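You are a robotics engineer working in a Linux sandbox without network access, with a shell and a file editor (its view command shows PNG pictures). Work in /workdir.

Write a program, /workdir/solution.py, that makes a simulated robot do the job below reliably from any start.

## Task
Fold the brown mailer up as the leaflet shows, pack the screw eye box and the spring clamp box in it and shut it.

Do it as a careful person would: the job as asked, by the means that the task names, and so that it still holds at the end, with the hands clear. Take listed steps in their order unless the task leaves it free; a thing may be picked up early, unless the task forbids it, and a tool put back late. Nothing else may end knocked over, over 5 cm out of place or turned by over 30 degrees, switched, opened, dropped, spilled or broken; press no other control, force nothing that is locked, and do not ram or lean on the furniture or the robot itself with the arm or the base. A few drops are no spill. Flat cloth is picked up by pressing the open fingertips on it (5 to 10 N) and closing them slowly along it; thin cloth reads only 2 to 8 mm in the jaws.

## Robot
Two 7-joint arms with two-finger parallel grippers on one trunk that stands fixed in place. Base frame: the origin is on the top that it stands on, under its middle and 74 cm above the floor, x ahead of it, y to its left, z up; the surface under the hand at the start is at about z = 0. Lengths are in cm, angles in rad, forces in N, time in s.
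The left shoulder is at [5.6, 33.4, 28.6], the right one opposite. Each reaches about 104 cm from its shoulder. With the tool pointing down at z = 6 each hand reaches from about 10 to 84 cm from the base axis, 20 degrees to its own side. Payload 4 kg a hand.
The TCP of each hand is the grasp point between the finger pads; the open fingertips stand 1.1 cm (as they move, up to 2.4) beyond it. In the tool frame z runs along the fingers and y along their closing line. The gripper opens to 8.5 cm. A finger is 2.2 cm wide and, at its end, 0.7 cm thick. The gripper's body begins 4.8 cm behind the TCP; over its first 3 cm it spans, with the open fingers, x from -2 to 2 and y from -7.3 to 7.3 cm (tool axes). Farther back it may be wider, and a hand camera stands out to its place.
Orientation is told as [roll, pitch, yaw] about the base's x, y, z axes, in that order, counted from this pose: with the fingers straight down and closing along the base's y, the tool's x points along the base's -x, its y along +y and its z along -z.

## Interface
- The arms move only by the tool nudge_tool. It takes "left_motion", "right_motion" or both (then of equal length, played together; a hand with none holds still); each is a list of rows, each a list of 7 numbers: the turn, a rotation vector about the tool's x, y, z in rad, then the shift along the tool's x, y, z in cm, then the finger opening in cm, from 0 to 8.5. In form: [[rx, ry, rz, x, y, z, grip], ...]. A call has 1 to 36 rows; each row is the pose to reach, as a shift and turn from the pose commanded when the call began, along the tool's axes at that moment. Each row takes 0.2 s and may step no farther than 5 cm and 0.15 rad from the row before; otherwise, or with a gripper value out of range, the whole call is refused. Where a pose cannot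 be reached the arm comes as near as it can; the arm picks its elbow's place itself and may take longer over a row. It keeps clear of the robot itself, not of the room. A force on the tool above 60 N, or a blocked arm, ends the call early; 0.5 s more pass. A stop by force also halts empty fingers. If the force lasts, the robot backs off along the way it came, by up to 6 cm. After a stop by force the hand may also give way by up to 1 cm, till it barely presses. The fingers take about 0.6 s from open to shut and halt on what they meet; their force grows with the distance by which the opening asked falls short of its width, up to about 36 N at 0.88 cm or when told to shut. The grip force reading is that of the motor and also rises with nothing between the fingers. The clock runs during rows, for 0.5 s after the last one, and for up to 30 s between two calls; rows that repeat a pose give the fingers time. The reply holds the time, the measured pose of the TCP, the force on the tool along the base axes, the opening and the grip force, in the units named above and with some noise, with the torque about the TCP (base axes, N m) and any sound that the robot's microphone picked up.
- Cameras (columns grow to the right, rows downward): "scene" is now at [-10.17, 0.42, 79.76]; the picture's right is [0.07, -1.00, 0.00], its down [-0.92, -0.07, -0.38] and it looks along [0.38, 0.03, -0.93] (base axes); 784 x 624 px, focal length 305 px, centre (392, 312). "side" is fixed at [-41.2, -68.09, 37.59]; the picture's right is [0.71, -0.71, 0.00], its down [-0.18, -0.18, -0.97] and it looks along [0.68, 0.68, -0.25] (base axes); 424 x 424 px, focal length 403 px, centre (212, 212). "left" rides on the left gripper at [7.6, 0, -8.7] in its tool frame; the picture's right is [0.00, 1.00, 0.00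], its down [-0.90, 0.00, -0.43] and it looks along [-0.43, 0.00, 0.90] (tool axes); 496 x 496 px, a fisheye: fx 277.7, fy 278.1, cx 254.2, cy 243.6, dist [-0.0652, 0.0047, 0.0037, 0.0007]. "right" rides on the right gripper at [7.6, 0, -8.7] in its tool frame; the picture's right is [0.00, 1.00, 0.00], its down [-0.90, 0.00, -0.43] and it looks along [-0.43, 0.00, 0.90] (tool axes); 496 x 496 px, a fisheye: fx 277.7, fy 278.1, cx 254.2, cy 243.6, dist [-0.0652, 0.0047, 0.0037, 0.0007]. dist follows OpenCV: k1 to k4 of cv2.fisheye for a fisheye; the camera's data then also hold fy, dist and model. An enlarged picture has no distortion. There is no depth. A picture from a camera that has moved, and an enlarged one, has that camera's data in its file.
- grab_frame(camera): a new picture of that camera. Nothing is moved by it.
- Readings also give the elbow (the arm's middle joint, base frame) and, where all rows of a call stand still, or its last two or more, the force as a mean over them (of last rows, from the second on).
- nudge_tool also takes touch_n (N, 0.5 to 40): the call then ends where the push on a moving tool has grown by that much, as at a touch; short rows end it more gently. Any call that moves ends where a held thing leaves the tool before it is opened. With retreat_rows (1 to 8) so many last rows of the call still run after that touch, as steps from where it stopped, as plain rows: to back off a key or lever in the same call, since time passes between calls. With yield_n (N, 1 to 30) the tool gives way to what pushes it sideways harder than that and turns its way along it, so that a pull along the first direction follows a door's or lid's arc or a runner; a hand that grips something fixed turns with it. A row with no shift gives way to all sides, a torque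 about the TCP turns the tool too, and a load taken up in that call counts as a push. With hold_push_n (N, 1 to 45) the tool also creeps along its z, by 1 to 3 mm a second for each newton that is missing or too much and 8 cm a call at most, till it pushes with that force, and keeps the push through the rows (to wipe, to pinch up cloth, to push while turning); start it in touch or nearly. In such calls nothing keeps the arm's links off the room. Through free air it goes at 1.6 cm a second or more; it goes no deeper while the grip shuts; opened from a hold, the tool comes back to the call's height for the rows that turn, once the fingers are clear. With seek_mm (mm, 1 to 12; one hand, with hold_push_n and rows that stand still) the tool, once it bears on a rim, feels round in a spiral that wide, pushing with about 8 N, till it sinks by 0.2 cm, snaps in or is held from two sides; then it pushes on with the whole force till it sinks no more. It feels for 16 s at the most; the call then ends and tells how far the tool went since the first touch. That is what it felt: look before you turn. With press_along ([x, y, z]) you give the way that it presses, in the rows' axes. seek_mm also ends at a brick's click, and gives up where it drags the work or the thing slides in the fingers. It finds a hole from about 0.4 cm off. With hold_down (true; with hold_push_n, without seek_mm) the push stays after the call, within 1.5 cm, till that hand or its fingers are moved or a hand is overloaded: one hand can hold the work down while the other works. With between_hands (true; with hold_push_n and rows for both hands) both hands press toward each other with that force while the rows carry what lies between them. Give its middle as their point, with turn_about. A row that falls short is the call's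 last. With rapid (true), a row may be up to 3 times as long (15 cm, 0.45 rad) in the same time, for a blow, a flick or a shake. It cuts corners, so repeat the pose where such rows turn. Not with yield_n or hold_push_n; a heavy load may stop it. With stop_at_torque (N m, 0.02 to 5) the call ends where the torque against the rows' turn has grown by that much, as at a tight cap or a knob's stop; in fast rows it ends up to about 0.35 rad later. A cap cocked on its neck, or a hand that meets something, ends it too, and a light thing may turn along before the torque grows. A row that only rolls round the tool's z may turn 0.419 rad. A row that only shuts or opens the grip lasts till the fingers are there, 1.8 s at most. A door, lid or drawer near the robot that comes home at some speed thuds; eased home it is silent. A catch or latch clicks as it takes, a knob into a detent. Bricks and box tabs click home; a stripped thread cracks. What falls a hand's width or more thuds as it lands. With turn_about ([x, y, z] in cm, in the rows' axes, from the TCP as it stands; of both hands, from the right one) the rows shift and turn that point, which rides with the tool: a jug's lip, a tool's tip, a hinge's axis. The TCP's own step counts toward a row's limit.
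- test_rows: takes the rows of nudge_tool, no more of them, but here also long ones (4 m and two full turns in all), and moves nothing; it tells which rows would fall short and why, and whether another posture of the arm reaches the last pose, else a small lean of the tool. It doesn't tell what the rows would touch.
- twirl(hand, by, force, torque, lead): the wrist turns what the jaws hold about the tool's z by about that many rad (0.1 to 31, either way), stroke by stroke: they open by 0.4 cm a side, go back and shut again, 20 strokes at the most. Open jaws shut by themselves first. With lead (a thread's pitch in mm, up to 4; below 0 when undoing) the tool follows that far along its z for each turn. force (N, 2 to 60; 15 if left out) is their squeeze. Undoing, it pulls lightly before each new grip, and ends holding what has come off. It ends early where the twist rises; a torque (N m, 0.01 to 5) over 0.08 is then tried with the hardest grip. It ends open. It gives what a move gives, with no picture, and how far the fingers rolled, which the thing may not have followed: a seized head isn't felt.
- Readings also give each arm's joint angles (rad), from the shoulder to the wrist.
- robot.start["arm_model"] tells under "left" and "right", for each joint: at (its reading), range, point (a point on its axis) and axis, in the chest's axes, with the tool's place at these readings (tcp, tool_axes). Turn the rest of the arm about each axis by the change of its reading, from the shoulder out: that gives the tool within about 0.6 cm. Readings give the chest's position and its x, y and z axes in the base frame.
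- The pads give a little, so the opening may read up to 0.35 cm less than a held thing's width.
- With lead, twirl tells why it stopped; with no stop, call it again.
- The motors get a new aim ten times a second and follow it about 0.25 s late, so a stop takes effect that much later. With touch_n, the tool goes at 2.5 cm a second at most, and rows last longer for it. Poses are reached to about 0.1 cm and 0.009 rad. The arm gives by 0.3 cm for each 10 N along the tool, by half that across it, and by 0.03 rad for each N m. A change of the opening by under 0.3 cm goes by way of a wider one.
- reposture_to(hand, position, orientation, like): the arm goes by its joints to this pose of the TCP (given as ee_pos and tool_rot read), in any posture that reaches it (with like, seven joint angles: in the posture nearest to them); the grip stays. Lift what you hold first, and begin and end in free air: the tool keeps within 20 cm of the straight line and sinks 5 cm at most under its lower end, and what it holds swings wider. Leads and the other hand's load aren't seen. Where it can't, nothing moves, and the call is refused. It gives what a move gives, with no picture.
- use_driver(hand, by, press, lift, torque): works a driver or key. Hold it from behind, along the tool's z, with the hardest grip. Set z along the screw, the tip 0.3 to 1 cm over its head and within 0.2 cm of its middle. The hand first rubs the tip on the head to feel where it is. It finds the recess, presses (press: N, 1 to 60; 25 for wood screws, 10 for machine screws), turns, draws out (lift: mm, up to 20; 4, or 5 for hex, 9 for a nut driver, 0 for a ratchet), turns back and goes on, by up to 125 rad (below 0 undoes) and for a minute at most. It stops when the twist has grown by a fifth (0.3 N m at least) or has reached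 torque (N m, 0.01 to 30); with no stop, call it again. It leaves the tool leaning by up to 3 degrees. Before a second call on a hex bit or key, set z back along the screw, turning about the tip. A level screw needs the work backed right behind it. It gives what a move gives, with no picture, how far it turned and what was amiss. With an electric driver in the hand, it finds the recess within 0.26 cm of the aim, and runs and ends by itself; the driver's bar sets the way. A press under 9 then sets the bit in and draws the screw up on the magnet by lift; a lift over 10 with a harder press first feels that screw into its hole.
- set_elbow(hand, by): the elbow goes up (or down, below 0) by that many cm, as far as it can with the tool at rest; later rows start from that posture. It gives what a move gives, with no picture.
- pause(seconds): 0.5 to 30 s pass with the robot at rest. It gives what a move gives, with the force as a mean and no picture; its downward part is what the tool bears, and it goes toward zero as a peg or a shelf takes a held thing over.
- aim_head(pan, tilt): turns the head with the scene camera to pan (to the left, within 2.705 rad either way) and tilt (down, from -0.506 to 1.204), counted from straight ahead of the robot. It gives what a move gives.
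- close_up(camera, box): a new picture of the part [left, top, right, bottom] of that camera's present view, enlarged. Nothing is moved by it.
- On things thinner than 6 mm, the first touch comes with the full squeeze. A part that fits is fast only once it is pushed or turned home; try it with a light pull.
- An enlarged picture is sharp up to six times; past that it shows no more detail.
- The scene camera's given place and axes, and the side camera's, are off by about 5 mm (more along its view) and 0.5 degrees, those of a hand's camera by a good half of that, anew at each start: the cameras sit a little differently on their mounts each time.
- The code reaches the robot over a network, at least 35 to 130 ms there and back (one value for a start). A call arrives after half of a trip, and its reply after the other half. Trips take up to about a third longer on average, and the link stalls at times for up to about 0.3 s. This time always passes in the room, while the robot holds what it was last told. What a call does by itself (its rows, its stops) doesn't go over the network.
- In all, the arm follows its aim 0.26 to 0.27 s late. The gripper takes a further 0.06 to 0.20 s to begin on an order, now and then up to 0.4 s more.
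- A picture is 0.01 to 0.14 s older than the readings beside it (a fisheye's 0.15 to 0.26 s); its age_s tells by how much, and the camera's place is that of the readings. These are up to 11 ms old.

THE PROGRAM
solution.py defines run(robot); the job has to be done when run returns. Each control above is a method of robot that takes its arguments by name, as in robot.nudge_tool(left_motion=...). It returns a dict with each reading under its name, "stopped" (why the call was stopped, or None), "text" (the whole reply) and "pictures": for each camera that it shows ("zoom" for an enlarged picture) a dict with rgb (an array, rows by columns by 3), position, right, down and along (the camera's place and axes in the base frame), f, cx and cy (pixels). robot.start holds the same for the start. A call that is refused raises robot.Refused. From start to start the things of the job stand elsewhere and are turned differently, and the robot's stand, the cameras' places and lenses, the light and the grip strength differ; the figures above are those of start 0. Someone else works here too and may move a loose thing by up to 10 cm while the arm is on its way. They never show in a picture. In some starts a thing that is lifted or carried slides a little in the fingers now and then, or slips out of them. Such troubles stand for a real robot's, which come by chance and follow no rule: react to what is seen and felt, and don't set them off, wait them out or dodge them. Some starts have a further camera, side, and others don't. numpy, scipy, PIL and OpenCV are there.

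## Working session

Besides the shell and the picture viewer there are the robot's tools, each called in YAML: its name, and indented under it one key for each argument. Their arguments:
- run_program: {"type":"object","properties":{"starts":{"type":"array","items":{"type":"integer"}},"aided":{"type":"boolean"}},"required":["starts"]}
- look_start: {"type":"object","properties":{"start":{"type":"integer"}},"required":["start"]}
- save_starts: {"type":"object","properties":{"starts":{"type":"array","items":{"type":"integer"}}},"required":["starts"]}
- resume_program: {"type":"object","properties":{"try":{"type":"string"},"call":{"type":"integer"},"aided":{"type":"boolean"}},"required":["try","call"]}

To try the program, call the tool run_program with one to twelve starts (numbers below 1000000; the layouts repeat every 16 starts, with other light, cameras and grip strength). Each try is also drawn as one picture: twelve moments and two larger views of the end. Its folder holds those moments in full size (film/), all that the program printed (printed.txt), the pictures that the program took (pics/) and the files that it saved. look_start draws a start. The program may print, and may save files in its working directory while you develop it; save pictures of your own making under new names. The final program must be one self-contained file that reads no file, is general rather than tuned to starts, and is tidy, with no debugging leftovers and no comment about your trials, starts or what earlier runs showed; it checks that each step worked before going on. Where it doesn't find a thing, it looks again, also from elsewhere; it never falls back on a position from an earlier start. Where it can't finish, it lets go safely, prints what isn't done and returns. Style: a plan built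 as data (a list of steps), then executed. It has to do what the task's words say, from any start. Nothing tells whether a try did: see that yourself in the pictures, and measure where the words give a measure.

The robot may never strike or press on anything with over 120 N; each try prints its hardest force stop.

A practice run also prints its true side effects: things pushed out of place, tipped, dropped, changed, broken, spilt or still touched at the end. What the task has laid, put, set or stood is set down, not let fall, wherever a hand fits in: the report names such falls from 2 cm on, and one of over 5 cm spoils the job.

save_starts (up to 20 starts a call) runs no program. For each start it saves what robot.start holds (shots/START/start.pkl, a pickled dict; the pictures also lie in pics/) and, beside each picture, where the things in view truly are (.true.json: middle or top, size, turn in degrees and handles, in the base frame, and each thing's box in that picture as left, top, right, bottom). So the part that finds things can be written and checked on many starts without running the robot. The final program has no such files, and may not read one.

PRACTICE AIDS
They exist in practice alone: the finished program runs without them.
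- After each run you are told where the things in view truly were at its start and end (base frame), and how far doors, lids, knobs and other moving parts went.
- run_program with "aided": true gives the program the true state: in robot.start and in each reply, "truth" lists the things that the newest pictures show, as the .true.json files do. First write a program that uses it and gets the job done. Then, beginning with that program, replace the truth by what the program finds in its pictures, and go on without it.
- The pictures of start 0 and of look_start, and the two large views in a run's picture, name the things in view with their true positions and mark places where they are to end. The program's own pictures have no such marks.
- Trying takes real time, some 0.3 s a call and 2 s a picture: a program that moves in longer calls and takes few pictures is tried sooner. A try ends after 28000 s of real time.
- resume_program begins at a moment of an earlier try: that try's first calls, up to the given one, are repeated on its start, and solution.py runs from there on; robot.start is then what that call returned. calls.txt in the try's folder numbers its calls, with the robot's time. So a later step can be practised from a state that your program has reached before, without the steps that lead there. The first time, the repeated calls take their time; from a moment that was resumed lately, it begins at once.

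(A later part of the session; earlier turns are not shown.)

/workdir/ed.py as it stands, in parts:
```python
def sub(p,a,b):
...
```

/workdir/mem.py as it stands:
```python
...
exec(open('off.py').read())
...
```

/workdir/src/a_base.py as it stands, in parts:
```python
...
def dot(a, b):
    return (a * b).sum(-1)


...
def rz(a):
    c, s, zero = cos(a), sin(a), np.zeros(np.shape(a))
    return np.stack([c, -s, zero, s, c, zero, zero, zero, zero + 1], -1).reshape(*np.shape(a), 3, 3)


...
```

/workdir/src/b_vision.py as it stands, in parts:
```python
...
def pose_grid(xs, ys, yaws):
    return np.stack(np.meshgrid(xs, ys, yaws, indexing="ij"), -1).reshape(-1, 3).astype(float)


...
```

```bash
cd /workdir && cat src/e_planner.py src/f_motion.py
```

```text
# ---------------------------------------------------------------- planning

def penalty(slack):
    """The cost of a margin, counted in cells of carrying."""
    return np.where(slack <= -2, np.inf, 40 * np.exp(-np.clip(slack, -2, 20)))


def key_stances(steps):
    """The stances of both hands wherever one of them has moved on noticeably."""
    now = {}
    for _, paths, _ in steps:
        for i in range(max(map(len, paths.values()), default=0)):
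            moved = {hand: s for hand, path in paths.items() for s in path[i:i + 1] if hand not in now
                     or norm(s.tip - now[hand].tip) + 20 * abs(s.axes - now[hand].axes).max() > 4}
            if moved:
                now.update(moved)
                yield list(moved), dict(now)


def box_discs(pose):
    return to_world(pose, [(-2.3, 0, 0), (2.3, 0, 0)])


class Planner:
    """Chooses where the mailer lies for each stage, which hand does what, and how it gets there.

    A state is a cell of a grid of poses and a grasp: none, or the work hand and side of a held mailer.
    """
    GRASPS = [None] + list(itertools.product(HANDS, (1, -1)))
    CELL = vec(2, 2, 10)
    TAKE, LEAVE, START_CARRY, START_DRAG, DRAG, CLEAR_AWAY = 14, 4, 3, 25, 4, 30
    BOX_RADIUS, AWKWARD_GRIP, LEANS = 4.2, 20, range(0, 50, 8)

    def __init__(self, room, poses, tasks, folds):
        self.room, self.poses, self.tasks, self.folds = room, dict(poses), tasks, folds
        self.loose = [task.choices[0]["name"] for task in tasks if task.stage is pack]
        start = poses[MAILER]
        self.low = vec(*np.minimum([4, -52], start[:2] - start[:2] % self.CELL[:2]), -180) + start % self.CELL
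        high = vec(*np.maximum(52, start[:2] + 1), self.low[2] + 355)
        axes = [np.arange(*span) for span in zip(self.low, high, self.CELL)]
        self.size = tuple(map(len, axes))
        self.grid = pose_grid(*axes)
        self.solved, self.holding = {}, {}

    def cell(self, poses):
        index = np.rint((poses - self.low) / self.CELL).astype(int).T
        return np.ravel_multi_index(index, self.size, mode=("clip", "clip", "wrap"))

    def arm_cost(self, steps, poses, cost):
        """Adds the cost of the arms' margins in these steps, at each of the poses."""
        slack, twists = np.full((3, len(poses)), 20.0), np.zeros((2, len(poses)))
        alive = np.flatnonzero(cost < np.inf)
        for moved, stances in key_stances(steps):
            if not len(alive):
                break
            postures = {hand: Posture(hand, placed(s, poses[alive])) for hand, s in stances.items()}
            margins = {}
            for hand in moved:
                row, posture = HANDS.index(hand), postures[hand]
                wound_through = abs(posture.last_joint - twists[row, alive]) > 180
                margins[row], twists[row, alive] = posture.room_slack(self.room) - 99 * wound_through, posture.last_joint
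            if len(postures) == 2:
                a, b = postures.values()
                margins[2] = ball_gap(a.limbs, a.limb_radii, b.limbs, b.limb_radii) * 1.5 - 1.5
            for row, margin in margins.items():
                slack[row, alive] = np.minimum(slack[row, alive], margin)
            alive = alive[slack[:, alive].min(0) > -2]
        return cost + penalty(slack).sum(0)

    def card_cost(self, points, supports, cost):
        """Adds the cost of the card's margins: to the room, to the table's edge and to the loose boxes."""
        cost = cost + penalty(self.room.inset(to_world(self.grid, supports)).min(1))
        alive = np.flatnonzero(cost < np.inf)
        world = to_world(self.grid[alive], points)
        low = world[:, points[:, 2] < 2.5]
        cost[alive] += penalty(self.room.gap(world, card=True).min(1)) - np.minimum(self.room.inset(low).min(1), 0)
        for name in self.loose:
            gap = np.min([norm(low - disc).min(1) for disc in box_discs(self.poses[name])], 0)
            cost[alive] += (gap < self.BOX_RADIUS + 0.5) * self.CLEAR_AWAY / 3
        return cost

    def hold_costs(self, high):
        """For each grasp, the arm's cost of holding the wall and of taking or leaving it."""
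        if high not in self.holding:
            on_table = np.where(self.room.inset(self.grid * [1, 1, 0]) > 3, 0, np.inf)
            self.holding[high] = [np.array([self.arm_cost(cast(steps, *grasp), self.grid, on_table)
                                            for grasp in self.GRASPS[1:]])
                                  for steps in ([step("take", hold=wall_grip(high))], take_wall(high, 70))]
        return self.holding[high]

    def clutter(self, name):
        """What stands up from the table round a box: the card and the other box."""
        card = to_world(self.poses[MAILER], Shape(MAILER, self.folds).cloud)
        boxes = [to_world(self.poses[other], Shape(other, {}).cloud) for other in self.loose if other != name]
        return cKDTree(np.vstack([card[card[:, 2] > 1], *boxes]))

    def cheapest(self, name, options):
        """Of ways to handle a loose box, each a cost and steps: the least cost with that of the margins, and its index."""
        pose, clutter, costs = self.poses[name], self.clutter(name), []
        for cost, steps in options:
            balls = [Posture(hand, s).balls() for hand, s in self.world_stances(steps, pose)]
            gap = min((clutter.query(middles)[0] - radii).min() for middles, radii in balls)
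            costs.append(self.arm_cost(steps, pose[None], vec(cost + penalty(1 + 4 * gap)))[0])
        return min(costs), np.argmin(costs)

    def best_grip(self, name, hand, leans):
        """The cost of the cheapest grip on a loose box where it lies, and that grip."""
        ways = list(itertools.product(leans, (0, 180)))
        cost, best = self.cheapest(name, [(lean / 10, cast(pick_box(name, box_grip(name, lean, end), 9), hand))
                                          for lean, end in ways])
        return cost, box_grip(name, *ways[best])

    def draw_out(self, name):
        """Steps that slide a box out of a place where it cannot be gripped."""
        options = []
        for way in range(0, 360, 30):
            end = to_world(self.poses[name], [(7 * cos(way), 7 * sin(way), 1)])[0]
            free = min(self.room.gap(end), self.room.inset(end), self.clutter(name).query(end)[0], 14)
            options += [(norm(end - vec(25, 0, 0)) - 8 * free, cast(slide_box(name, way, camera, lean), hand))
                        for camera, lean, hand in itertools.product(range(0, 360, 90), (0, 15, 30), HANDS)]
        cost, best = self.cheapest(name, options)
        if cost == np.inf:
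            raise Trouble(f"the {name} is out of reach")
        return self.make_way(options[best][1], self.poses[name]) + options[best][1]

    def fetch_cost(self, hand, name, lean, **_):
        direct = self.best_grip(name, hand, [lean])[0] + penalty(norm(self.grid[:, :2] - self.poses[name][:2]) - 20)
        return direct, self.best_grip(name, hand, self.LEANS)[0] + self.CLEAR_AWAY

    def solve(self, tasks, folds):
        """The cost to finish from every state, the ways to go on, and the costs of moving between states."""
        key = tuple(task.name for task in tasks)
        if not tasks:
            return np.zeros((len(self.GRASPS), len(self.grid))), None, None, None
        if key in self.solved:
            return self.solved[key]
        floor = level(PANELS["floor"].outline, 0)
        lying = self.card_cost(card_points(folds), floor, np.zeros(len(self.grid)))
        value, ways = np.full((len(self.GRASPS), len(self.grid)), np.inf), []
        for task in (task for task in tasks if task.rank == tasks[0].rank):
            for choice, hand in itertools.product(task.choices, HANDS):
                stage = task.stage(folds, **choice)
                steps = cast(stage.steps, hand, choice["side"])
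                holding = cast([step("take", hold=wall_grip(self.is_filled(tasks)))], hand, choice["side"]) * stage.held_before
                cost = self.arm_cost(holding + steps, self.grid, np.where(lying < np.inf, 0, np.inf))
                pressed = [path[0].tip for action, paths, _ in steps if action == "press" for path in paths.values()]
                cost = self.card_cost(stage.sweep, [*floor, *pressed], cost)
                if task.stage is pack:
                    cost += np.minimum(*self.fetch_cost(hand, **choice))
                grasp = self.GRASPS.index((hand, choice["side"]))
                before, after = grasp * stage.held_before, grasp * stage.held_after
                cost += self.solve([other for other in tasks if other is not task], stage.folds)[0][after]
                value[before] = np.minimum(value[before], cost)
                ways.append((cost, before, after, task, choice, hand, stage._replace(steps=steps)))
        hold, regrip = self.hold_costs(self.is_filled(tasks))
        regrip = regrip + (0 if folds and folds.get("lid", 0) < 30 else np.inf)
        toll = lying / 4 + np.vstack([np.full(len(self.grid), np.inf if folds else self.DRAG), 1 + hold / 4])
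        self.solved[key] = self.spread(value, toll, regrip), ways, toll, regrip
        return self.solved[key]

    @staticmethod
    def is_filled(tasks):
        return sum(task.stage is pack for task in tasks) < len(BOXES)

    def spread(self, value, toll, regrip):
        cross = ndimage.generate_binary_structure(3, 1)[None]
        while True:
            beside = ndimage.minimum_filter(np.pad(value.reshape(-1, *self.size), [(0, 0)] * 3 + [(1, 1)], "wrap"),
                                            footprint=cross, mode="nearest")[..., 1:-1]
            better = np.minimum(value, beside.reshape(value.shape) + toll)
            better[0] = np.minimum(better[0], (better[1:] + regrip).min(0) + self.TAKE)
            better[1:] = np.minimum(better[1:], better[0] + regrip + self.LEAVE)
            if (better == value).all():
                return value
            value = better

    def straighten(self, path, toll):
        """Drops the corners of a path of poses where the straight line is no tighter."""
        line = np.linspace(path[0], path[-1], len(path))
        if len(path) < 4 or toll[self.cell(line)].sum() < 1.15 * toll[self.cell(np.array(path))].sum():
            return [path[-1]]
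        corner = 1 + np.argmax(norm((path - line) / self.CELL)[1:-1])
        return self.straighten(path[:corner + 1], toll) + self.straighten(path[corner:], toll)

    def plan(self):
        """The steps that finish the job, or else those that must come before it can be planned."""
        for name in self.loose:
            if min(self.best_grip(name, hand, self.LEANS)[0] for hand in HANDS) > self.AWKWARD_GRIP:
                return self.draw_out(name)
        tasks, folds, pose, held = self.tasks, self.folds, self.poses[MAILER], 0
        steps, path, swept, clearing = [], [pose], [], []
        if self.solve(tasks, folds)[0][held, self.cell(pose)] == np.inf:
            raise Trouble("the arms cannot work on the mailer where it lies")
        while tasks:
            value, ways, toll, regrip = self.solve(tasks, folds)
            cell, high = self.cell(pose), self.is_filled(tasks)
            saved = 1e-6 if len(path) > 1 else self.START_CARRY if folds else self.START_DRAG
            moves = [(way[0][cell] - saved, "work", way) for way in ways if way[1] == held]
            moves += [(value[held, self.cell(pose + shift)] + toll[held, cell], "shift", shift)
                      for shift in (*np.diag(self.CELL), *np.diag(-self.CELL))]
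            moves += [(value[0, cell] + regrip[held - 1, cell] + self.LEAVE, "regrip", 0)] if held else [
                (value[i + 1, cell] + cost + self.TAKE, "regrip", i + 1) for i, cost in enumerate(regrip[:, cell])]
            _, kind, detail = min(moves, key=lambda move: move[0])
            swept.append(to_world(pose, card_points(folds)))
            if kind == "shift":
                pose = pose + detail
                path.append(pose)
                continue
            if len(path) > 1:
                steps += self.transport(path, toll[held], self.GRASPS[held], high)
                path = [pose]
            if kind == "regrip":
                new = cast(leave_wall(high) if held else take_wall(high, folds["front"]), *self.GRASPS[held or detail])
                steps += new if held else self.make_way(new, pose) + new
                held = detail
            else:
                _, _, held, task, choice, hand, stage = detail
                new = stage.steps
                if task.stage is pack:
                    clearing += self.clear_away(hand, choice, cell, np.vstack(swept))
                    name = choice["name"]
                    pick = cast(pick_box(name, self.best_grip(name, hand, [choice["lean"]])[1], 4), hand)
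                    steps += self.make_way(new, pose, self.world_stances(pick, self.poses[name])) + pick
                steps += new + [step("finish", task=task, folds=stage.folds)]
                swept.append(to_world(pose, stage.sweep))
                tasks, folds = [other for other in tasks if other is not task], stage.folds
            swept += [Posture(hand, s).balls()[0] for hand, s in self.world_stances(new, pose)]
        return clearing + steps

    @staticmethod
    def world_stances(steps, pose):
        return [(hand, placed(stances[hand], pose)) for moved, stances in key_stances(steps) for hand in moved]

    def make_way(self, steps, pose, more=()):
        """Parks the hand that these steps leave idle."""
        busy = [*more, *self.world_stances(steps, pose)]
        return [step("park", hand=OTHER[busy[0][0]], clear_of=[s for _, s in busy])]

    def transport(self, path, toll, grasp, high):
        corners = self.straighten(path, toll)
        if grasp is None:
            return [step("drag", goal=corner) for corner in corners]
        grips = [placed(mirrored(wall_grip(high), grasp[1]), pose) for pose in path]
        return [step("park", hand=grasp[0], clear_of=grips), step("carry", corners=[path[0], *corners])]

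    def clear_away(self, hand, choice, cell, swept):
        """Steps that first set a box aside, if it lies in the mailer's way or cannot be packed from where it is."""
        name, swept = choice["name"], cKDTree(swept[swept[:, 2] < 4] * [1, 1, 0])
        direct, indirect = self.fetch_cost(hand, **choice)
        if direct[cell] <= indirect and swept.query(box_discs(self.poses[name]))[0].min() > self.BOX_RADIUS:
            return []
        grip, width = self.best_grip(name, hand, self.LEANS)[1], BOXES[name][1]
        pick, spots = cast(pick_box(name, grip, 4), hand), self.grid * [1, 1, 0]
        cost = penalty(self.room.inset(spots) - 5) + penalty(self.room.gap(spots) / 3 - 2)
        cost += penalty(swept.query(spots)[0] - 6) + penalty(norm(spots - spots[cell]) - 20)
        cost += norm(spots[:, :2] - self.poses[name][:2]) / 6 + abs(wrap(self.grid[:, 2] - self.poses[name][2])) / 60
        for other in set(self.loose) - {name}:
            cost += penalty(norm(spots[:, :2] - self.poses[other][:2]) - 13)
        cost = self.arm_cost(pick, self.grid, cost)
        cost = np.min([self.arm_cost(cast(pick_box(name, box_grip(name, choice["lean"], end), 9), hand), self.grid, cost)
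                       for end in (0, 180)], 0)
        if cost.min() == np.inf:
            raise Trouble(f"there is no free place for the {name}")
        spot = self.grid[cost.argmin()]
        down = placed(grip, spot)
        put = cast([step("reach", work=above(down, 4), frame=None),
                    step("set_down", work=[above(down, 4), opened(down, width + 2)], frame=None),
                    step("move", work=above(opened(down, width + 2), 6), frame=None)], hand)
        way = self.make_way(put, vec(0, 0, 0), self.world_stances(pick, self.poses[name]))
        self.poses[name] = spot
        return way + pick + put


# ---------------------------------------------------------------- moving

def tcp(s):
    return s.tip - s.axes[:, 2] * finger_reach(s.grip)


def turn_between(a, b):
    return Rotation.from_matrix(a.axes.T @ b.axes).as_rotvec(degrees=True)


def blend(a, b, t):
    return Stance(a.tip + (b.tip - a.tip) * t, a.axes @ turn(turn_between(a, b) * t), a.grip + (b.grip - a.grip) * t)


def to_polar(hand, s, twist_near):
    """A stance as the wrist's bearing and distance from the shoulder, the tip's height, the twist and the lean."""
    along = s.axes[:, 2]
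    lean = unit(np.cross(along, UP)) * np.degrees(np.arccos(np.clip(-along[2], -1, 1)))
    wrist = (s.tip - along * WRIST_TO_TCP - SHOULDER[hand])[:2]
    twist = heading((turn(-lean) @ s.axes)[:, 0]) - heading(wrist)
    return vec(heading(wrist), norm(wrist), s.tip[2], twist_near + wrap(twist - twist_near), *lean[:2])


def from_polar(hand, polar, grip):
    bearing, distance, height, twist, lean_x, lean_y = polar.T
    axes = turn(np.stack([lean_x, lean_y, 0 * height], -1)) @ rz(bearing + twist) @ tool(0)
    tip = SHOULDER[hand] + (distance * rz(bearing)[..., 0].T).T + axes[..., 2] * WRIST_TO_TCP
    tip[..., 2] = height
    return Stance(tip, axes, grip)


class Arms:
    """Moves the hands through stances given in the robot's frame."""

    def __init__(self, robot):
        self.robot, self.reply, self.heard, self.room = robot, robot.start, "", None
        self.aim = {hand: self.measured(hand, np.clip(self.width(hand), 0, 8.5)) for hand in HANDS}

    def width(self, hand):
        return self.reply[hand + "_grip_width"]

    def force(self, hand):
        return vec(*self.reply[hand + "_ft_force"])

    def measured(self, hand, grip):
        axes = Rotation.from_euler("xyz", self.reply[hand + "_tool_rot"]).as_matrix() @ tool(180)
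        return stance(self.reply[hand + "_ee_pos"] + axes[:, 2] * finger_reach(grip), axes, grip)

    def balls(self, hand):
        return Posture(hand, self.aim[hand], vec(*self.reply[hand + "_elbow"])).balls()

    def polar(self, hand):
        last_joint = np.degrees(self.reply[hand + "_joint angles"][6])
        return to_polar(hand, self.aim[hand], last_joint if hand == "right" else -last_joint)

    def settle(self, hand):
        """In free air, takes most of what the hand is off by as a steady error that later moves make up for."""
        now = self.measured(hand, self.aim[hand].grip)
        self.aim[hand] = shifted(now, np.clip(0.4 * (self.aim[hand].tip - now.tip), -0.12, 0.12))

    def wait(self, seconds):
        self.reply = self.robot.pause(seconds=seconds)

    def play(self, paths, pace=4.0, swing=8.0):
        """Goes through the stances, both hands in step, by at most so many cm and degrees a row."""
        def subdivided(goals):
            for last, goal in zip([self.aim, *goals], goals):
                count = int(max(max(norm(tcp(s) - tcp(last[hand])) / pace, norm(turn_between(last[hand], s)) / swing,
                                    abs(s.grip - last[hand].grip) / 2.6) for hand, s in goal.items())) + 1
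                for k in range(1, count + 1):
                    yield {hand: blend(last[hand], s, k / count) for hand, s in goal.items()}

        rows = [{hand: path[min(i, len(path) - 1)] for hand, path in paths.items()}
                for i in range(max(map(len, paths.values())))]
        while rows:
            rows = list(subdivided(rows))
            count, twist = self.safe_stretch(rows[:36])
            rows = rows[self.send(rows[:count], rapid=pace > 5 or swing > 8.5):]
            for hand in paths if twist > 8 else ():
                self.raise_elbow(hand)

    def safe_stretch(self, rows):
        """A hand's twist draws its elbow aside. Gives how many rows may be played before that is seen to, and their twist."""
        twists = {hand: np.maximum.accumulate([abs(turn_between(self.aim[hand], row[hand])[2]) for row in rows])
                  for hand in rows[0]}
        count = min(np.searchsorted(twists[hand], np.clip(1.5 * self.elbow_room(hand), 12, 45)) for hand in twists)
        count = max(count, 1)
        return count, max(twist[count - 1] for twist in twists.values())

    def send(self, rows, **options):
        """Gives the number of rows that were played."""
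        motions = {hand + "_motion": [
            [*np.radians(turn_between(aim, row[hand])).tolist(), *((tcp(row[hand]) - tcp(aim)) @ aim.axes).tolist(),
             float(np.clip(row[hand].grip, 0, 8.5))] for row in rows] for hand, aim in self.aim.items() if hand in rows[0]}
        self.reply = self.robot.nudge_tool(**motions, **options)
        text = self.reply["text"]
        self.heard += "".join(re.findall("heard: .*", text))
        self.aim.update(rows[-1])
        if not self.reply["stopped"] and "out of reach" not in text:
            return len(rows)
        stop = re.search(r"stopped in row (\d+)", text)
        played = min(int(stop[1]), len(rows)) if stop else len(rows)
        row, meant = rows[played - 1], {**self.aim, **rows[played - 1]}
        self.aim.update({hand: self.measured(hand, s.grip) for hand, s in (meant if stop else row).items()})
        if "touch_n" in options:
            return played
        if "left the tool" in text:
            self.play({hand: [s] for hand, s in meant.items()}, pace=1)
        elif self.reply["stopped"] or any(norm(self.aim[hand].tip - s.tip) > 1.5 or norm(turn_between(self.aim[hand], s)) > 6
                                          for hand, s in row.items()):
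            raise Trouble(f"an arm stopped short ({self.reply['stopped'] or 'out of reach'})",
                          {hand: s for hand, s in row.items() if hand + " hand" in text})
        return played

    def lower(self, hand, s, start, end, force):
        """Sinks from one height above this stance to another. Tells whether a touch has ended that early."""
        self.play({hand: [shifted(s, start * UP)]}, pace=1.5)
        self.send([{hand: shifted(s, z * UP)} for z in np.linspace(start, end, 13)[1:]], touch_n=force)
        return bool(self.reply["stopped"])

    def put_down(self, hand, s):
        """Lowers a load to this stance, or till it touches, and opens the fingers."""
        holding = opened(s, self.aim[hand].grip)
        self.lower(hand, holding, 2.4, -0.2, 6)
        self.play({hand: [opened(self.measured(hand, holding.grip), s.grip)] * 4})

    def press(self, goals, push, yielding=True):
        """Leans on from these stances till each hand pushes with this force; unless yielding, only straight down."""
        give, tolerance = 1 / vec(13, 13, 30), vec(1.8, 1.8, 1.2) + vec(0.02, 0.02, 0.08) * norm(push)
        leans = dict.fromkeys(goals, 0.65 * push * give)
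        for _ in range(9):
            self.play({hand: [shifted(s, leans[hand])] * 3 for hand, s in goals.items()}, pace=0.7)
            lack = {hand: (push + self.force(hand)) * [yielding, yielding, 1] for hand in goals}
            if all((abs(lack[hand]) < tolerance).all() for hand in goals):
                return
            for hand in goals:
                in_the_air = norm(self.force(hand)) < 1.5
                leans[hand] = leans[hand] + np.clip(lack[hand] * give + 0.12 * in_the_air * unit(push), -0.6, 0.6)
        if any(dot(self.force(hand), push) > -0.6 * dot(push, push) for hand in goals):
            raise Trouble("a hand found nothing to press on")

    def route(self, hand, goal, card, loaded):
        """The best of many ways through free air: its least margin beyond that of its ends, and its corners."""
        start, end = self.polar(hand), to_polar(hand, goal, Posture(hand, goal).last_joint)
        routes = []
        for height, distance in itertools.product((8, 15, 25, 33), (None, 27, 44)):
            corners = np.array([start, start, (start + end) / 2, end, end])
            corners[1:4, 2] = np.maximum(corners[1:4, 2], height)
            corners[2, 1] = distance or corners[2, 1]
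            routes.append(corners)
        routes, random = np.array(routes), np.random.default_rng(0)
        for spread in (1, 1, 1, 0.6, 0.6, 0.3, 0.3):
            samples = np.linspace(routes[:, :-1], routes[:, 1:], 10, axis=2)
            posture = Posture(hand, from_polar(hand, samples.reshape(-1, 6), max(goal.grip, self.aim[hand].grip)))
            middles, radii = posture.balls()
            in_room = posture.room_slack(self.room)
            margins = [in_room, ball_gap(middles, radii, *self.balls(OTHER[hand])) + 1.5,
                       (card.query(middles, distance_upper_bound=14)[0] - radii).min(-1)]
            for half in (1, -4) if loaded else ():
                box = posture.stance.tip + half * unit(posture.stance.axes[..., 0] * [1, 1, 0])
                margins += [card.query(box)[0] - 3, self.room.gap(box) - 4, self.room.inset(box) / 2 + 1]
            slack = np.min(margins, 0).reshape(len(routes), -1)
            strides = norm(np.diff(middles.reshape(*slack.shape, -1, 3), axis=1)).max(-1)
            best = ((1 + 8 * np.exp(1.5 - slack[:, 1:] / 1.2)) * strides).sum(1).argmin()
            corners = routes[best]
            if slack[best].min() > min(4, *slack[best, [0, -1]]) - 0.3:
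                break
            routes = np.array([corners] * 60)
            routes[1:, 1:4, :4] += random.normal(0, spread * vec(12, 5, 6, 25), (59, 3, 4)) * (random.random((59, 3, 1)) < 0.6)
            routes[:, 1:4, 2] = np.maximum(routes[:, 1:4, 2], 8)
            routes[:, 1:4, 3] = np.clip(routes[:, 1:4, 3], *sorted((start[3], end[3])))
            routes[:, (1, 3), 3] = start[3], end[3]
        return slack[best].min() - min(slack[best, 0], in_room[-1], 0), corners

    def follow(self, hand, corners, grip, pace):
        """The wrist's twist would draw the elbow aside, so legs that twist go by the joints."""
        self.raise_elbow(hand)
        path = []
        if abs(corners[1] + corners[3] - 2 * corners[2]).max() < 1:
            corners = corners[[0, 1, 3, 4]]
        for i, (a, b) in enumerate(zip(corners, corners[1:])):
            opening = grip if i else self.aim[hand].grip
            if abs(b[3] - a[3]) > 25 or (i == len(corners) - 3 and self.elbow_drift(hand) > 6):
                self.play({hand: path + [from_polar(hand, a, opening)]}, pace, 17)
                for polar in np.linspace(a, b, int(max(abs(b - a) / [70, 18, 18, 400, 14, 14])) + 2)[1:]:
                    self.repose(hand, from_polar(hand, polar, opening))
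                path = []
            else:
                size = max(norm(from_polar(hand, b, 0).tip - from_polar(hand, a, 0).tip) / pace, abs(b - a).max() / 17)
                path += [from_polar(hand, polar, opening) for polar in np.linspace(a, b, int(1.1 * size + 1.99))[1:]]
        self.play({hand: path + [from_polar(hand, corners[-1], grip)]}, pace, 17)
        self.settle(hand)

    def elbow_drift(self, hand):
        return norm(self.reply[hand + "_elbow"] - Posture(hand, self.aim[hand]).elbow)

    def elbow_room(self, hand):
        return self.room.wall_gap(vec(*self.reply[hand + "_elbow"])) - 7

    def repose(self, hand, s):
        """Goes by the joints to the posture that has the elbow up."""
        posture, sign = Posture(hand, s), 1 if hand == "right" else -1
        bearing = heading(posture.wrist - SHOULDER[hand])
        links = np.diff([SHOULDER[hand], posture.elbow, posture.wrist], axis=0) @ rz(bearing)
        upper, fore = np.degrees(np.unwrap(np.arctan2(links[:, 0], links[:, 2])))
        joints = np.radians([sign * bearing, upper, 0, fore - upper,
                             sign * posture.roll, posture.bend, sign * posture.last_joint])
        self.reply = self.robot.reposture_to(hand=hand, position=tcp(s).tolist(), like=joints.tolist(),
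                                             orientation=Rotation.from_matrix(s.axes @ tool(180)).as_euler("xyz").tolist())
        self.aim[hand] = self.measured(hand, s.grip) if self.reply["stopped"] else s
        if self.reply["stopped"]:
            raise Trouble(f"an arm stopped short ({self.reply['stopped']})", {hand: s})

    def raise_elbow(self, hand):
        if self.elbow_drift(hand) > np.clip(self.elbow_room(hand) / 2, 4, 7):
            self.reply = self.robot.set_elbow(hand=hand, by=20)
            self.aim[hand] = self.measured(hand, self.aim[hand].grip)
```

```bash
cd /workdir && cat src/g_job.py; cat x4.py mem.py dry.py
```

```text
# ---------------------------------------------------------------- carrying out

# What a hand holds, the grip in that thing's frame, and the pose at which the hand has it.
Hold = namedtuple("Hold", "name grip pose")


class Worker:
    """Keeps track of the things and carries out steps; each action of a step is a method."""
    ATTEMPTS = 16

    def __init__(self, robot):
        self.robot, self.arms, self.gauge = robot, Arms(robot), Gauge()
        self.tasks, self.folds, self.poses = list(JOB), {}, {None: np.zeros(3)}
        self.room = self.card = None
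        self.holds, self.bearing = {}, {}

    def work(self):
        self.survey()
        for attempt in range(self.ATTEMPTS):
            try:
                if attempt:
                    self.stand_clear()
                    self.take_stock()
                for action, paths, options in Planner(self.room, self.poses, self.tasks, self.folds).plan():
                    getattr(self, action)(paths, **options)
            except (Trouble, self.robot.Refused) as trouble:
                print(f"A setback: {trouble}.")
                self.room.snags += [Posture(hand, s) for hand, s in getattr(trouble, "snags", {}).items()]
            if not self.tasks:
                return

    # -- looking

    def pictures(self, cameras=CAMERAS):
        return [Picture(camera, self.robot.grab_frame(camera=camera)["pictures"][camera]) for camera in cameras]

    def survey(self):
        pictures = [Picture(camera, self.robot.start["pictures"][camera]) for camera in CAMERAS]
        arms = [ball for hand in HANDS for ball in zip(*self.arms.balls(hand))]
        self.room = self.arms.room = Room(pictures[0], arms)
        self.locate(MAILER, self.all_views(pictures))
        self.room.map_out([to_world(self.poses[MAILER], outline) for outline in self.card.outlines])
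        for name in BOXES:
            self.locate(name, self.all_views(pictures))

    def take_stock(self):
        pictures = self.pictures()
        self.locate(MAILER, self.all_views(pictures))
        for task in [task for task in self.tasks if task.stage is pack]:
            self.locate(task.choices[0]["name"], self.all_views(pictures))
            if self.is_inside(task.choices[0]["name"]):
                self.tasks.remove(task)

    def is_inside(self, name):
        walled = all(("inner", side) in self.folds for side in (1, -1))
        return walled and (abs(to_local(self.poses[MAILER], self.poses[name] * [1, 1, 0])) < [7.5, 4, 1]).all()

    def holder(self, name):
        return next((hand for hand, hold in self.holds.items() if hold.name == name), None)

    def sight(self, shape, pictures):
        """The pose and shape of a thing in these pictures: where it was, or near that, or anywhere."""
        gauge, last, found = self.gauge, self.poses.get(shape.name), None
        if last is not None:
            found = gauge.fit(pictures, shape, last)
            if found and norm((found[0] - last) * [1, 1, 0.2]) > 1:
                found = gauge.fit(pictures, shape, found[0])
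            if not found:
                near = gauge.search(pictures, shape, last, 11, 60)
                found = gauge.fit(pictures, shape, near)
                for guess in (last, near) if shape.folds else ():
                    found = found or gauge.fit(pictures, gauge.swing(pictures, shape, guess, CREASES), guess)
        return found or gauge.find(pictures, shape, self.room, 900 if shape.name == MAILER else 40)

    def expected(self, folds):
        return Shape(MAILER, {**folds, "front": 90, "floor": 0} if self.holder(MAILER) else folds)

    def locate(self, name, views, folds=None, unsure=()):
        """Tries one set of pictures after another. The unsure creases may be far from the angles that folds gives."""
        shape = self.expected(folds or self.folds) if name == MAILER else Shape(name, {})
        for pictures in views:
            found = self.sight(self.gauge.swing(pictures, shape, self.poses[name], unsure) if unsure else shape, pictures)
            if found:
                self.poses[name] = found[0]
                self.card = found[1] if name == MAILER else self.card
                return
        raise Trouble(f"the {name} is not to be seen")

    def all_views(self, first):
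        yield first
        yield self.pictures()
        for bearing, hand in itertools.product((0, 50, -50, 90, -90), HANDS):
            view = from_polar(hand, vec(bearing, 36, 25, 0, 0, 0), 8.5)
            if hand not in self.holds and self.room.field is not None and Posture(hand, view).room_slack(self.room) > 2:
                if self.travel(hand, view):
                    yield self.pictures()
        for pan in (0.8, -0.8, 0.0):
            self.robot.aim_head(pan=pan, tilt=1.15)
            yield self.pictures()

    def look(self, _, frame=MAILER):
        before = self.poses[frame]
        self.locate(frame, (self.pictures() for _ in range(2)))
        change = self.poses[frame] - before
        if norm(change[:2]) > 2.5 or abs(wrap(change[2])) > 10:
            raise Trouble(f"the {frame} has moved")

    # -- moving through free air

    def in_world(self, paths, frame):
        """A hand that holds the mailer keeps to the pose at which it took hold."""
        return {hand: [placed(s, self.holds[hand].pose if hand == self.holder(frame) else self.poses[frame]) for s in path]
                for hand, path in paths.items()}

    def route(self, hand, goal):
        card = cKDTree(to_world(self.poses[MAILER], self.card.cloud))
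        return self.arms.route(hand, goal, card, hand in self.holds)

    def travel(self, hand, goal, least_margin=-1):
        margin, corners = self.route(hand, goal)
        if margin < least_margin:
            return False
        try:
            self.arms.follow(hand, corners, goal.grip, 4.5 if hand in self.holds else 7)
        except self.robot.Refused:
            return False
        return True

    def reach(self, paths, frame=MAILER):
        """The hand with the clearer way goes first; a hand that is in the way is parked."""
        goals = {hand: path[0] for hand, path in self.in_world(paths, frame).items()}
        waiting = sorted(goals, key=lambda hand: -self.route(hand, goals[hand])[0]) if len(goals) > 1 else list(goals)
        for _ in range(5):
            hand = waiting[0]
            if self.travel(hand, goals[hand]):
                waiting.remove(hand)
            elif OTHER[hand] not in self.holds:
                self.park(None, OTHER[hand], [goals[hand]])
                waiting = sorted(goals, key=lambda other: other != hand)
            if not waiting:
                return self.check_holds()
        raise Trouble("an arm's way is blocked", {hand: goals[hand]})

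    def park(self, _, hand, clear_of):
        """Takes a hand up and out of the way of the other one's next stances."""
        now = self.arms.polar(hand)
        spots = np.array([(bearing, distance, 25, np.clip(now[3], -twist, twist), 0, 0) for twist in (140, 0)
                          for bearing in (now[0], *range(-100, 101, 10)) for distance in (now[1], 22, 28, 36, 46)])
        parked = Posture(hand, from_polar(hand, spots, 4))
        gap = np.min([ball_gap(*parked.balls(), *Posture(OTHER[hand], s).balls())
                      for s in (*clear_of, self.arms.aim[OTHER[hand]])], 0)
        cost = penalty(parked.room_slack(self.room) / 1.5) + penalty(gap / 3) + abs(spots - now)[:, :4] @ [0.05, 0.1, 0, 0.02]
        for least_margin, spot in itertools.product((-1, -3), spots[np.argsort(cost)[:12:3]]):
            if self.travel(hand, from_polar(hand, spot, self.arms.aim[hand].grip), least_margin):
                return
        raise Trouble("an arm's way is blocked")

    # -- handling

    def move(self, paths, frame=MAILER, pace=4.0, bearing=False):
        """With bearing, the hands keep leaning as they did in the last press."""
        self.arms.play({hand: [shifted(s, self.bearing[hand]) if bearing else s for s in path]
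                        for hand, path in self.in_world(paths, frame).items()}, pace)

    def press(self, paths, push, frame=MAILER, bearing=False, yielding=True):
        goals = {hand: path[0] for hand, path in self.in_world(paths, frame).items()}
        self.arms.press({hand: shifted(s, self.bearing[hand]) if bearing else s for hand, s in goals.items()},
                        rz(self.poses[frame][2]) @ push, yielding)
        self.bearing.update({hand: self.arms.aim[hand].tip - s.tip for hand, s in goals.items()})

    def go_astride(self, paths, frame):
        """Lowers the open fingers round a box, and stops if they meet anything."""
        (hand, (goal,)), = self.in_world(paths, frame).items()
        if self.arms.lower(hand, goal, 3, 0, 9) and self.arms.aim[hand].tip[2] > goal.tip[2] + 0.5:
            raise Trouble(f"the fingers did not get round the {frame}")

    def find_edge(self, paths, push):
        """Presses sideways on an edge of the mailer, and takes the mailer to be where that is felt."""
        self.press(paths, push, bearing=True)
        way = rz(self.poses[MAILER][2]) @ unit(vec(*push[:2], 0))
        for hand, (expected,) in self.in_world(paths, MAILER).items():
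            beyond = way * dot(self.arms.measured(hand, expected.grip).tip - expected.tip, way)
            self.poses[MAILER], self.bearing[hand] = self.poses[MAILER] + beyond, self.bearing[hand] - beyond

    def meet_flap(self, paths, edge, shares):
        """The stances are meant for the flap's edge at this place; each makes up for its share of what that is off by."""
        off = flap_edge(self.card.folds) - edge
        self.move({hand: [shifted(s, off * share) for s, share in zip(path, shares)] for hand, path in paths.items()}, pace=0.6)

    def wait(self, _, seconds):
        self.arms.wait(seconds)

    def feel(self, paths, what):
        least, most = BOXES[what][1] + vec(-0.5, 0.5) if what in BOXES else (0.12, 0.7)
        if not all(least < self.arms.width(hand) < most for hand in paths):
            raise Trouble(f"the {what} is not between the fingers")

    def feel_down(self, paths, what):
        if any(self.arms.measured(hand, s.grip).tip[2] > s.tip[2] for hand, (s,) in paths.items()):
            raise Trouble(f"the {what} does not go all the way down")

    def listen(self, _, sound):
        if sound not in self.arms.heard:
            raise Trouble(f"there was no {sound}")

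    def check_holds(self):
        for hand, hold in list(self.holds.items()):
            del self.holds[hand]
            self.feel([hand], hold.name)
            self.holds[hand] = hold

    def take(self, paths, frame=MAILER):
        self.holds = {hand: Hold(frame, path[0], self.poses[frame]) for hand, path in paths.items()}
        self.check_holds()

    def leave(self, _):
        self.holds = {}

    def set_down(self, paths, frame=MAILER):
        """Sees how a box sits in the fingers, and makes up for that in putting it down."""
        (hand, (*over, down)), = self.in_world(paths, frame).items()
        name, grip, _ = self.holds[hand]
        now = self.arms.measured(hand, self.arms.width(hand))
        pose, shape, pictures = pose_of(grip, now), Shape(name, {}, now.tip[2] - grip.tip[2]), self.pictures([hand])
        found = self.gauge.fit(pictures, shape, self.gauge.search(pictures, shape, pose, 4, 10))
        slid = (found[0] - pose) * [1, 1, 0] if found else np.zeros(3)
        self.check_holds()
        if norm(slid) > 1.6:
            raise Trouble(f"the {name} has slid in the fingers")
        self.arms.play({hand: [shifted(s, -slid) for s in over]}, pace=1.2)
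        self.arms.put_down(hand, shifted(down, -slid))
        self.poses[name], self.holds = pose_of(grip, down), {}

    def see_packed(self, _, name):
        found = self.sight(Shape(name, {}, CARD), self.pictures())
        self.poses[name] = found[0] if found else self.poses[name]
        if not self.is_inside(name):
            raise Trouble(f"the {name} is not in the mailer")

    def see_folded(self, _, folds, crease, least):
        self.locate(MAILER, self.all_views(self.pictures()), folds, [crease])
        if self.card.folds[crease] < least:
            raise Trouble(f"the {crease} crease did not take")

    def expect(self, _, folds):
        """Notes how the card would spring back if the stage broke off from here on."""
        self.folds = folds

    def finish(self, _, task, folds):
        self.tasks.remove(task)
        self.folds, self.card, self.arms.heard = folds, self.expected(folds), ""

    def carry(self, _, corners):
        hand = self.holder(MAILER)
        hold, path = self.holds[hand], []
        grip = Stance(to_local(self.poses[MAILER], self.arms.aim[hand].tip), hold.grip.axes, 0)
        pose = self.poses[MAILER] * [1, 1, 0] + [0, 0, corners[0][2] + wrap(hold.pose[2] - corners[0][2])]
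        for corner in corners[1:]:
            path += [placed(above(grip, hold.grip.tip[2] + 0.2), between)
                     for between in np.linspace(pose, corner, 2 + int(abs(corner[2] - pose[2]) / 7.5))[1:]]
            pose = corner
        path.append(above(path[-1], hold.grip.tip[2]))
        self.arms.play({hand: path}, pace=3)
        self.poses[MAILER] = pose
        self.holds[hand] = hold._replace(pose=pose + (path[-1].tip - placed(hold.grip, pose).tip) * [1, 1, 0])
        self.check_holds()

    def drag(self, _, goal):
        """Slides the flat blank under the fingertips of both hands; it follows them by about half."""
        for _ in range(20):
            pose = self.poses[MAILER]
            lack = vec(*(goal - pose)[:2], wrap(goal[2] - pose[2]))
            size = max(norm(lack[:2]) / 6, abs(lack[2]) / 20)
            if size < 0.17:
                return
            strokes = [pose + np.linspace(0, 2, 7)[:, None] * lack * min(1, most / size) for most in (1, 0.5, 0.25)]
            ways = [(cost + 15 * i, touches, stroke) for i, stroke in enumerate(strokes)
                    for cost, touches in self.drag_touches(stroke)]
            if not ways:
                raise Trouble("the blank is out of reach of one hand")
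            _, touches, stroke = min(ways, key=lambda way: way[0])
            self.reach({hand: [above(s, 4)] for hand, s in touches.items()})
            self.press({hand: [s] for hand, s in touches.items()}, (0, 0, -6))
            self.arms.play({hand: [shifted(placed(s, p), self.bearing[hand]) for p in stroke]
                            + [placed(above(s, 4), stroke[-1])] for hand, s in touches.items()}, pace=2)
            self.poses[MAILER] = stroke[3]
            self.locate(MAILER, self.all_views(self.pictures()))
        raise Trouble("the blank does not slide")

    def drag_touches(self, stroke):
        """The cost of the best two stances, if any, that stay on the card and within reach all through the stroke."""
        def on_card(u, v, _):
            return (abs(u) < 17.6 and abs(v) < 2.6) or (abs(u) < 9.6 and -7.6 < v < 18.1) or (abs(u) < 5 and 0 < v < 23)

        spots = [spot for spot in pose_grid(np.arange(-17.5, 18, 3.5), np.arange(-6, 23, 4), [CARD]) if on_card(*spot)
                 and on_card(*to_local(stroke[3], to_world(stroke[-1], spot[None])[0]))]
        options = [stance(spot + abs(sin(lean)) * UP, rz(camera) @ tool(0, lean), 4)
                   for spot in spots for camera in range(0, 360, 45) for lean in (0, 12, -12)]
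        tips, axes = (np.array([s[part] for s in options]) for part in (0, 1))
        moving = Stance(to_world(stroke[::3], tips), rz(stroke[::3, None, 2]) @ axes, 4)
        costs, balls = [], []
        for hand in HANDS:
            posture = Posture(hand, moving)
            slack = np.minimum(posture.room_slack(self.room), 2 * self.room.inset(moving.tip) - 8).min(0)
            slack -= 9 * (np.ptp(posture.last_joint, axis=0) > 180)
            costs.append(penalty(slack) + abs(posture.last_joint[0] - self.arms.polar(hand)[3]) / 100 + tips[:, 2])
            balls.append(posture.balls())
        (left, radii), (right, _) = balls
        wrists = norm(left[:, :, None, -7] - right[:, None, :, -7]).min(0)
        total = costs[0][:, None] + costs[1] + penalty(norm(tips[:, None] - tips) / 4 - 3) + penalty(wrists - 15)
        pairs = np.argsort(total, None)[:4000]
        for i, j in zip(*np.unravel_index(pairs[total.flat[pairs] < 200], total.shape)):
            if ball_gap(left[:, i], radii, right[:, j], radii).min() > 2:
                return [(total[i, j], {"left": options[i], "right": options[j]})]
        return []

    def stand_clear(self):
        """Puts back or lets go of what the hands hold and takes them up."""
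        for hand in HANDS:
            self.arms.raise_elbow(hand)
            now, hold = self.arms.measured(hand, np.clip(self.arms.width(hand), 0, 8.5)), self.holds.get(hand)
            free = opened(now, min(now.grip + 2, 8.5) if now.grip > 0.12 else 0)
            if hold:
                home = placed(hold.grip, hold.pose)
                free = opened(home, free.grip)
                if hold.name == MAILER:
                    self.arms.play({hand: [home]}, pace=1.5)
                else:
                    self.reach({hand: [above(home, 4)]}, None)
                    self.arms.put_down(hand, free)
                del self.holds[hand]
            if free.tip[2] < 22:
                with contextlib.suppress(Trouble):
                    self.arms.play({hand: [free] * 3 + [shifted(free, 2 * UP, draw=5)]}, pace=2)
        for hand in HANDS:
            self.park(None, hand, [])


def run(robot):
    worker = Worker(robot)
    for part in (worker.work, worker.stand_clear):
        try:
            part()
        except (Trouble, robot.Refused) as trouble:
            print(f"Stopped, as {trouble}.")
    print("Not done: " + "; ".join(task.name for task in worker.tasks) if worker.tasks else "The mailer is packed and shut.")
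exec(open('off.py').read())
for i in map(int,sys.argv[1:]):
    t,th,pics,room=load(i); sh=mailer_shape({}); S=room.find_stand([to_world(th['brown mailer'],o) for o in sh.outlines])
    L=th.get('leaflet')
    print(i%16,i,None if S is None else np.r_[S[:2],S[2]%360].round(),'' if L is None or S is None else np.r_[(to_local(L,S*[1,1,0])+[0,9.65,0])[:2],wrap(S[2]-L[2])].round(1))
import resource, tracemalloc
exec(open('off.py').read())
tracemalloc.start(); M("import")
t,th,pics,room=load(int(sys.argv[1])); M("room")
g=Gauge(); f=g.find(pics,Shape(MAILER,{}),room,900); M("find")
p=th['brown mailer']; room.map_out([to_world(p,o) for o in mailer_shape({}).outlines]); M("map")
P=Planner(room,{MAILER:p,**{n:th[n] for n in BOXES}},JOB,{}); S=P.plan(); M("plan")
exec(open('off.py').read()); import os,hashlib
exec(open('t5.py').read().split("exec(open('off.py').read())")[1].split("if __name__")[0])
class DryArms(Arms):
    rows=0
    def measured(s,h,g): return opened(s.aim[h],g) if hasattr(s,'aim') else Arms.measured(s,h,g)
    def send(s,rows,rapid=False,**k):
        last=s.aim
        for r in rows:
            for h in r: assert norm(tcp(r[h])-tcp(last[h]))<(15 if rapid else 5) and norm(turn_between(last[h],r[h]))<(25 if rapid else 8.5)
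            last=r
        s.aim.update(rows[-1]); s.rows+=len(rows)+3; s.reply=dict(s.reply)
        for h in rows[0]:
            p=Posture(h,s.aim[h]); s.reply[h+'_elbow']=p.limbs[6]; s.reply[h+'_joint angles']=[0]*6+[np.radians(p.last_joint)*(1 if h=='right' else -1)]
        return len(rows)
    def raise_elbow(s,h): pass
    def press(s,g,*f): s.play({h:[x] for h,x in g.items()})
    def repose(s,h,g):
        a=s.polar(h); s.aim[h]=g; s.send([{h:g}],1); s.rows+=abs(s.polar(h)-a).max()/4
    def lower(s,h,g,*a): s.play({h:[g]})
    def wait(s,t): s.rows+=5*t
    def route(s,h,g,*a):
        m,c=Arms.route(s,h,g,*a); s.note=(h,round(m,1),c[0].round(),c[-1].round()); 
        if m<-0.5:
            P=Posture(h,from_polar(h,np.linspace(c[:-1],c[1:],4,axis=1).reshape(-1,6),4)); b,r=P.balls()
            s.note+=('\n via',c[2].round(),*['\n '+str(np.minimum(x,9).round().astype(int)) for x in (P.slack,P.room_slack(s.room),ball_gap(b,r,*s.balls(OTHER[h]))+1,(a[0].query(b)[0]-r).min(-1))])
        if -1.5<m<-0.5: print('   tight',*s.note)
        return m,c
class Dry(Worker):
    def pictures(s,*a): return []
    def locate(s,n,p,shape=None): s.card=Shape(MAILER,s.folds)
    def finish(s,_,task,folds): s.tasks.remove(task); s.folds=folds; s.card=Shape(MAILER,folds)
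    def feel(s,*a,**k): pass
    feel_down=listen=see_packed=see_folded=feel
    def set_down(s,paths,frame=MAILER): s.move(paths,frame); (h,p),=s.in_world(paths,frame).items(); s.poses[s.holds[h].name]=pose_of(s.holds[h].grip,p[-1]); s.holds={}
    def press(s,paths,push,**k):
        Worker.press(s,paths,push,**k)
        if len(paths)==2: print('  drag',s.poses[MAILER].round(),[paths[h][0].tip for h in paths],[Posture(h,s.arms.aim[h]).room_slack(s.room).round(1) for h in paths])
class R: pass
os.makedirs('/tmp/plans',exist_ok=True); H=hashlib.md5(''.join(open(f).read() for f in sorted(glob.glob('src/[a-e]*.py'))).encode()).hexdigest()[:6]
for i in map(int,sys.argv[1:]):
    t,th,pics,room=load(i); p=th['brown mailer']; room.map_out([to_world(p,o) for o in mailer_shape({}).outlines])
    r=R(); r.start=t; w=Dry(r); w.arms=DryArms(r); w.room=w.arms.room=room; w.card=Shape(MAILER,{}); R.Refused=KeyError; w.poses.update({MAILER:p,**{n:th[n] for n in BOXES}}); f=f'/tmp/plans/{i}_{H}'
    try:
        if not os.path.exists(f):
            P=Planner(room,w.poses,JOB,{}); G=[round(P.best_grip(n,h,P.LEANS)[0],0) for n in BOXES for h in HANDS]; S=P.plan(); pickle.dump(S,open(f,'wb')); print(i,round(P.solve(JOB,{})[0][0,P.cell(p)]),*G,show(P,S,p) if os.environ.get('V') else '')
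        for a,paths,o in pickle.load(open(f,'rb')): getattr(w,a)(paths,**o)
        w.stand_clear(); print(i,'ok',w.arms.rows//5,'s',flush=True)
    except Trouble as e: print(i,'TROUBLE',w.tasks[:1] and w.tasks[0].name,a,e,*w.arms.note,flush=True)
```

```bash
cd /workdir && cat ed.py off.py && python3 - <<'E'
from ed import sub
sub('b','''            poses = pose + pose_grid(shifts, shifts, np.linspace(-swing, swing, 37))
''','''            poses = pose + pose_grid(shifts, shifts, np.linspace(-swing, swing, 37))
            poses = poses[dot(rz(poses[:, 2])[..., 1], poses - blank[0].mean(0)) > 0]
''')
sub('b','"""The leaflet is the large thing on the table that is not the blank. Gives the pose of its foot, if it is there."""','"""The leaflet is the large thing on the table that faces the blank. Gives the pose of its foot, if it is there."""')
E
python3 x4.py $(ls shots|sort -n)|sort -n | awk '{printf "%s | ", $0} NR%2==0{print ""}'; python3 mem.py 2
```

```text
def sub(p,a,b):
    p={'a':'src/a_base.py','b':'src/b_vision.py','c':'src/c_arm.py','d':'src/d_stages.py','e':'src/e_planner.py','f':'src/f_motion.py','g':'src/g_job.py'}.get(p,p)
    s=open(p).read()
    if isinstance(a,tuple):
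        i=s.index(a[0]); j=s.index(a[1],i) if a[1] else len(s); s=s[:i]+b+s[j:]
    else:
        assert a in s,(p,a); s=s.replace(a,b)
    open(p,'w').write(s)
import pickle,json,glob,time,sys
for f in sorted(glob.glob('src/*.py')): exec(compile(open(f).read(),f,'exec'))
np.set_printoptions(precision=2,suppress=True,linewidth=200)
def mailer_shape(f): return Shape(MAILER,f)
def box_shape(n): return Shape(n,{})
def load(i):
    t=pickle.load(open(f'shots/{i}/start.pkl','rb')); th={}
    for f in glob.glob(f'shots/{i}/pics/*.true.json')+glob.glob(f'shots/{i%16+16}/pics/*.true.json')+glob.glob(f'shots/{i%16}/pics/*.true.json'):
        for x in json.load(open(f))['things']:
            if 'yaw' in x and 'centre' in x: th[x['name']]=vec(*x['centre'][:2],x['yaw'])
    pics=[Picture(c,t['pictures'][c]) for c in CAMERAS]; balls=[]
    for h in HANDS:
        R=Rotation.from_euler('xyz',t[h+'_tool_rot']).as_matrix()@np.diag([-1.,1,-1])
        balls+=zip(*Posture(h,Stance(vec(*t[h+'_ee_pos'])+R[:,2]*1.1,R,8.5),vec(*t[h+'_elbow'])).balls())
    return t,th,pics,Room(pics[0],balls)
def dif(a,b,m=360): return None if a is None else np.r_[(a-b)[:2],(a[2]-b[2]+m/2)%m-m/2].round(1)
0 0 [ 42.   8. 272.] [-0.8 -0.4 -0.2] | 0 16 [ 43.   7. 272.] [ 0.3  0.7 -0.1] | 
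1 1 [ -5. -29.  85.]  | 1 17 [ -6. -30.  84.]  | 
1 81 [ -8. -30.  86.]  | 2 18 [-8.  0. 91.]  | 
2 2 [-9.  2. 93.]  | 3 19 [ 55.  26. 234.] [ 0.7  0.6 -0.1] | 
3 3 [ 56.  27. 234.] [-0.7  0.5 -0.1] | 4 20 [ 35.   1. 260.] [-0.3 -0.9  0.4] | 
4 4 [ 35.  -0. 264.] [ 0.5 -0.   3.5] | 5 21 [ 52.  19. 225.] [0.7 0.6 0.7] | 
5 5 [ 51.  17. 222.] [ 2.5  0.9 -1.9] | 6 102 [-11.   4.  96.]  | 
6 118 [-12.   2.  92.]  | 6 134 [-11.   3.  94.]  | 
6 22 [-11.   1.  93.]  | 6 6 [-13.   2.  92.]  | 
7 23 [ -4. -32.  93.]  | 7 7 [ -2. -32.  93.]  | 
7 87 [ -2. -32.  93.]  | 8 104 [ -9. -21.  99.]  | 
8 120 [ -9. -20. 101.]  | 8 136 [ -9. -20. 101.]  | 
8 24 [-10. -19. 101.]  | 8 8 [ -9. -20. 100.]  | 
9 105 [-12.   2.  87.]  | 9 121 [-11.   2.  86.]  | 
9 137 [-11.   3.  90.]  | 9 153 [-12.   3.  89.]  | 
9 169 [-11.   1.  87.]  | 9 185 [-11.   2.  88.]  | 
9 201 [-11.   2.  88.]  | 9 25 [-11.   3.  88.]  | 
9 89 [-12.   2.  90.]  | 9 9 [-10.   2.  88.]  | 
10 10 [ 49.  18. 217.] [-1.6  1.  -0.4] | 10 26 [ 47.  18. 217.] [ 0.2 -0.1 -0.2] | 
11 107 [-11. -10.  94.]  | 11 11 [-9. -9. 95.]  | 
11 27 [-10. -10.  94.]  | 12 12 [ 40.   3. 263.] [-0.9 -0.4 -0.6] | 
12 28 [ 40.   3. 265.] [-0.3  0.1  1.2] | 13 109 [ -9. -15.  83.]  | 
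13 125 [ -9. -15.  83.]  | 13 13 [ -8. -14.  85.]  | 
13 141 [ -9. -14.  85.]  | 13 29 [ -9. -12.  87.]  | 
14 14 [-11.   1.  87.]  | 14 30 [-11.   1.  87.]  | 
15 15 [ 36.  -3. 266.] [-0.5  0.4  0.8] | 15 31 [ 35.  -3. 265.] [-0.7 -0.7 -0.3] | 
import rss peak 81 traced now/peak 0 0 rss now 81 0.5
room rss peak 110 traced now/peak 19 24 rss now 110 0.7
find rss peak 131 traced now/peak 19 42 rss now 131 1.4
map rss peak 131 traced now/peak 29 39 rss now 131 2.4
plan rss peak 428 traced now/peak 122 336 rss now 265 31.4
```

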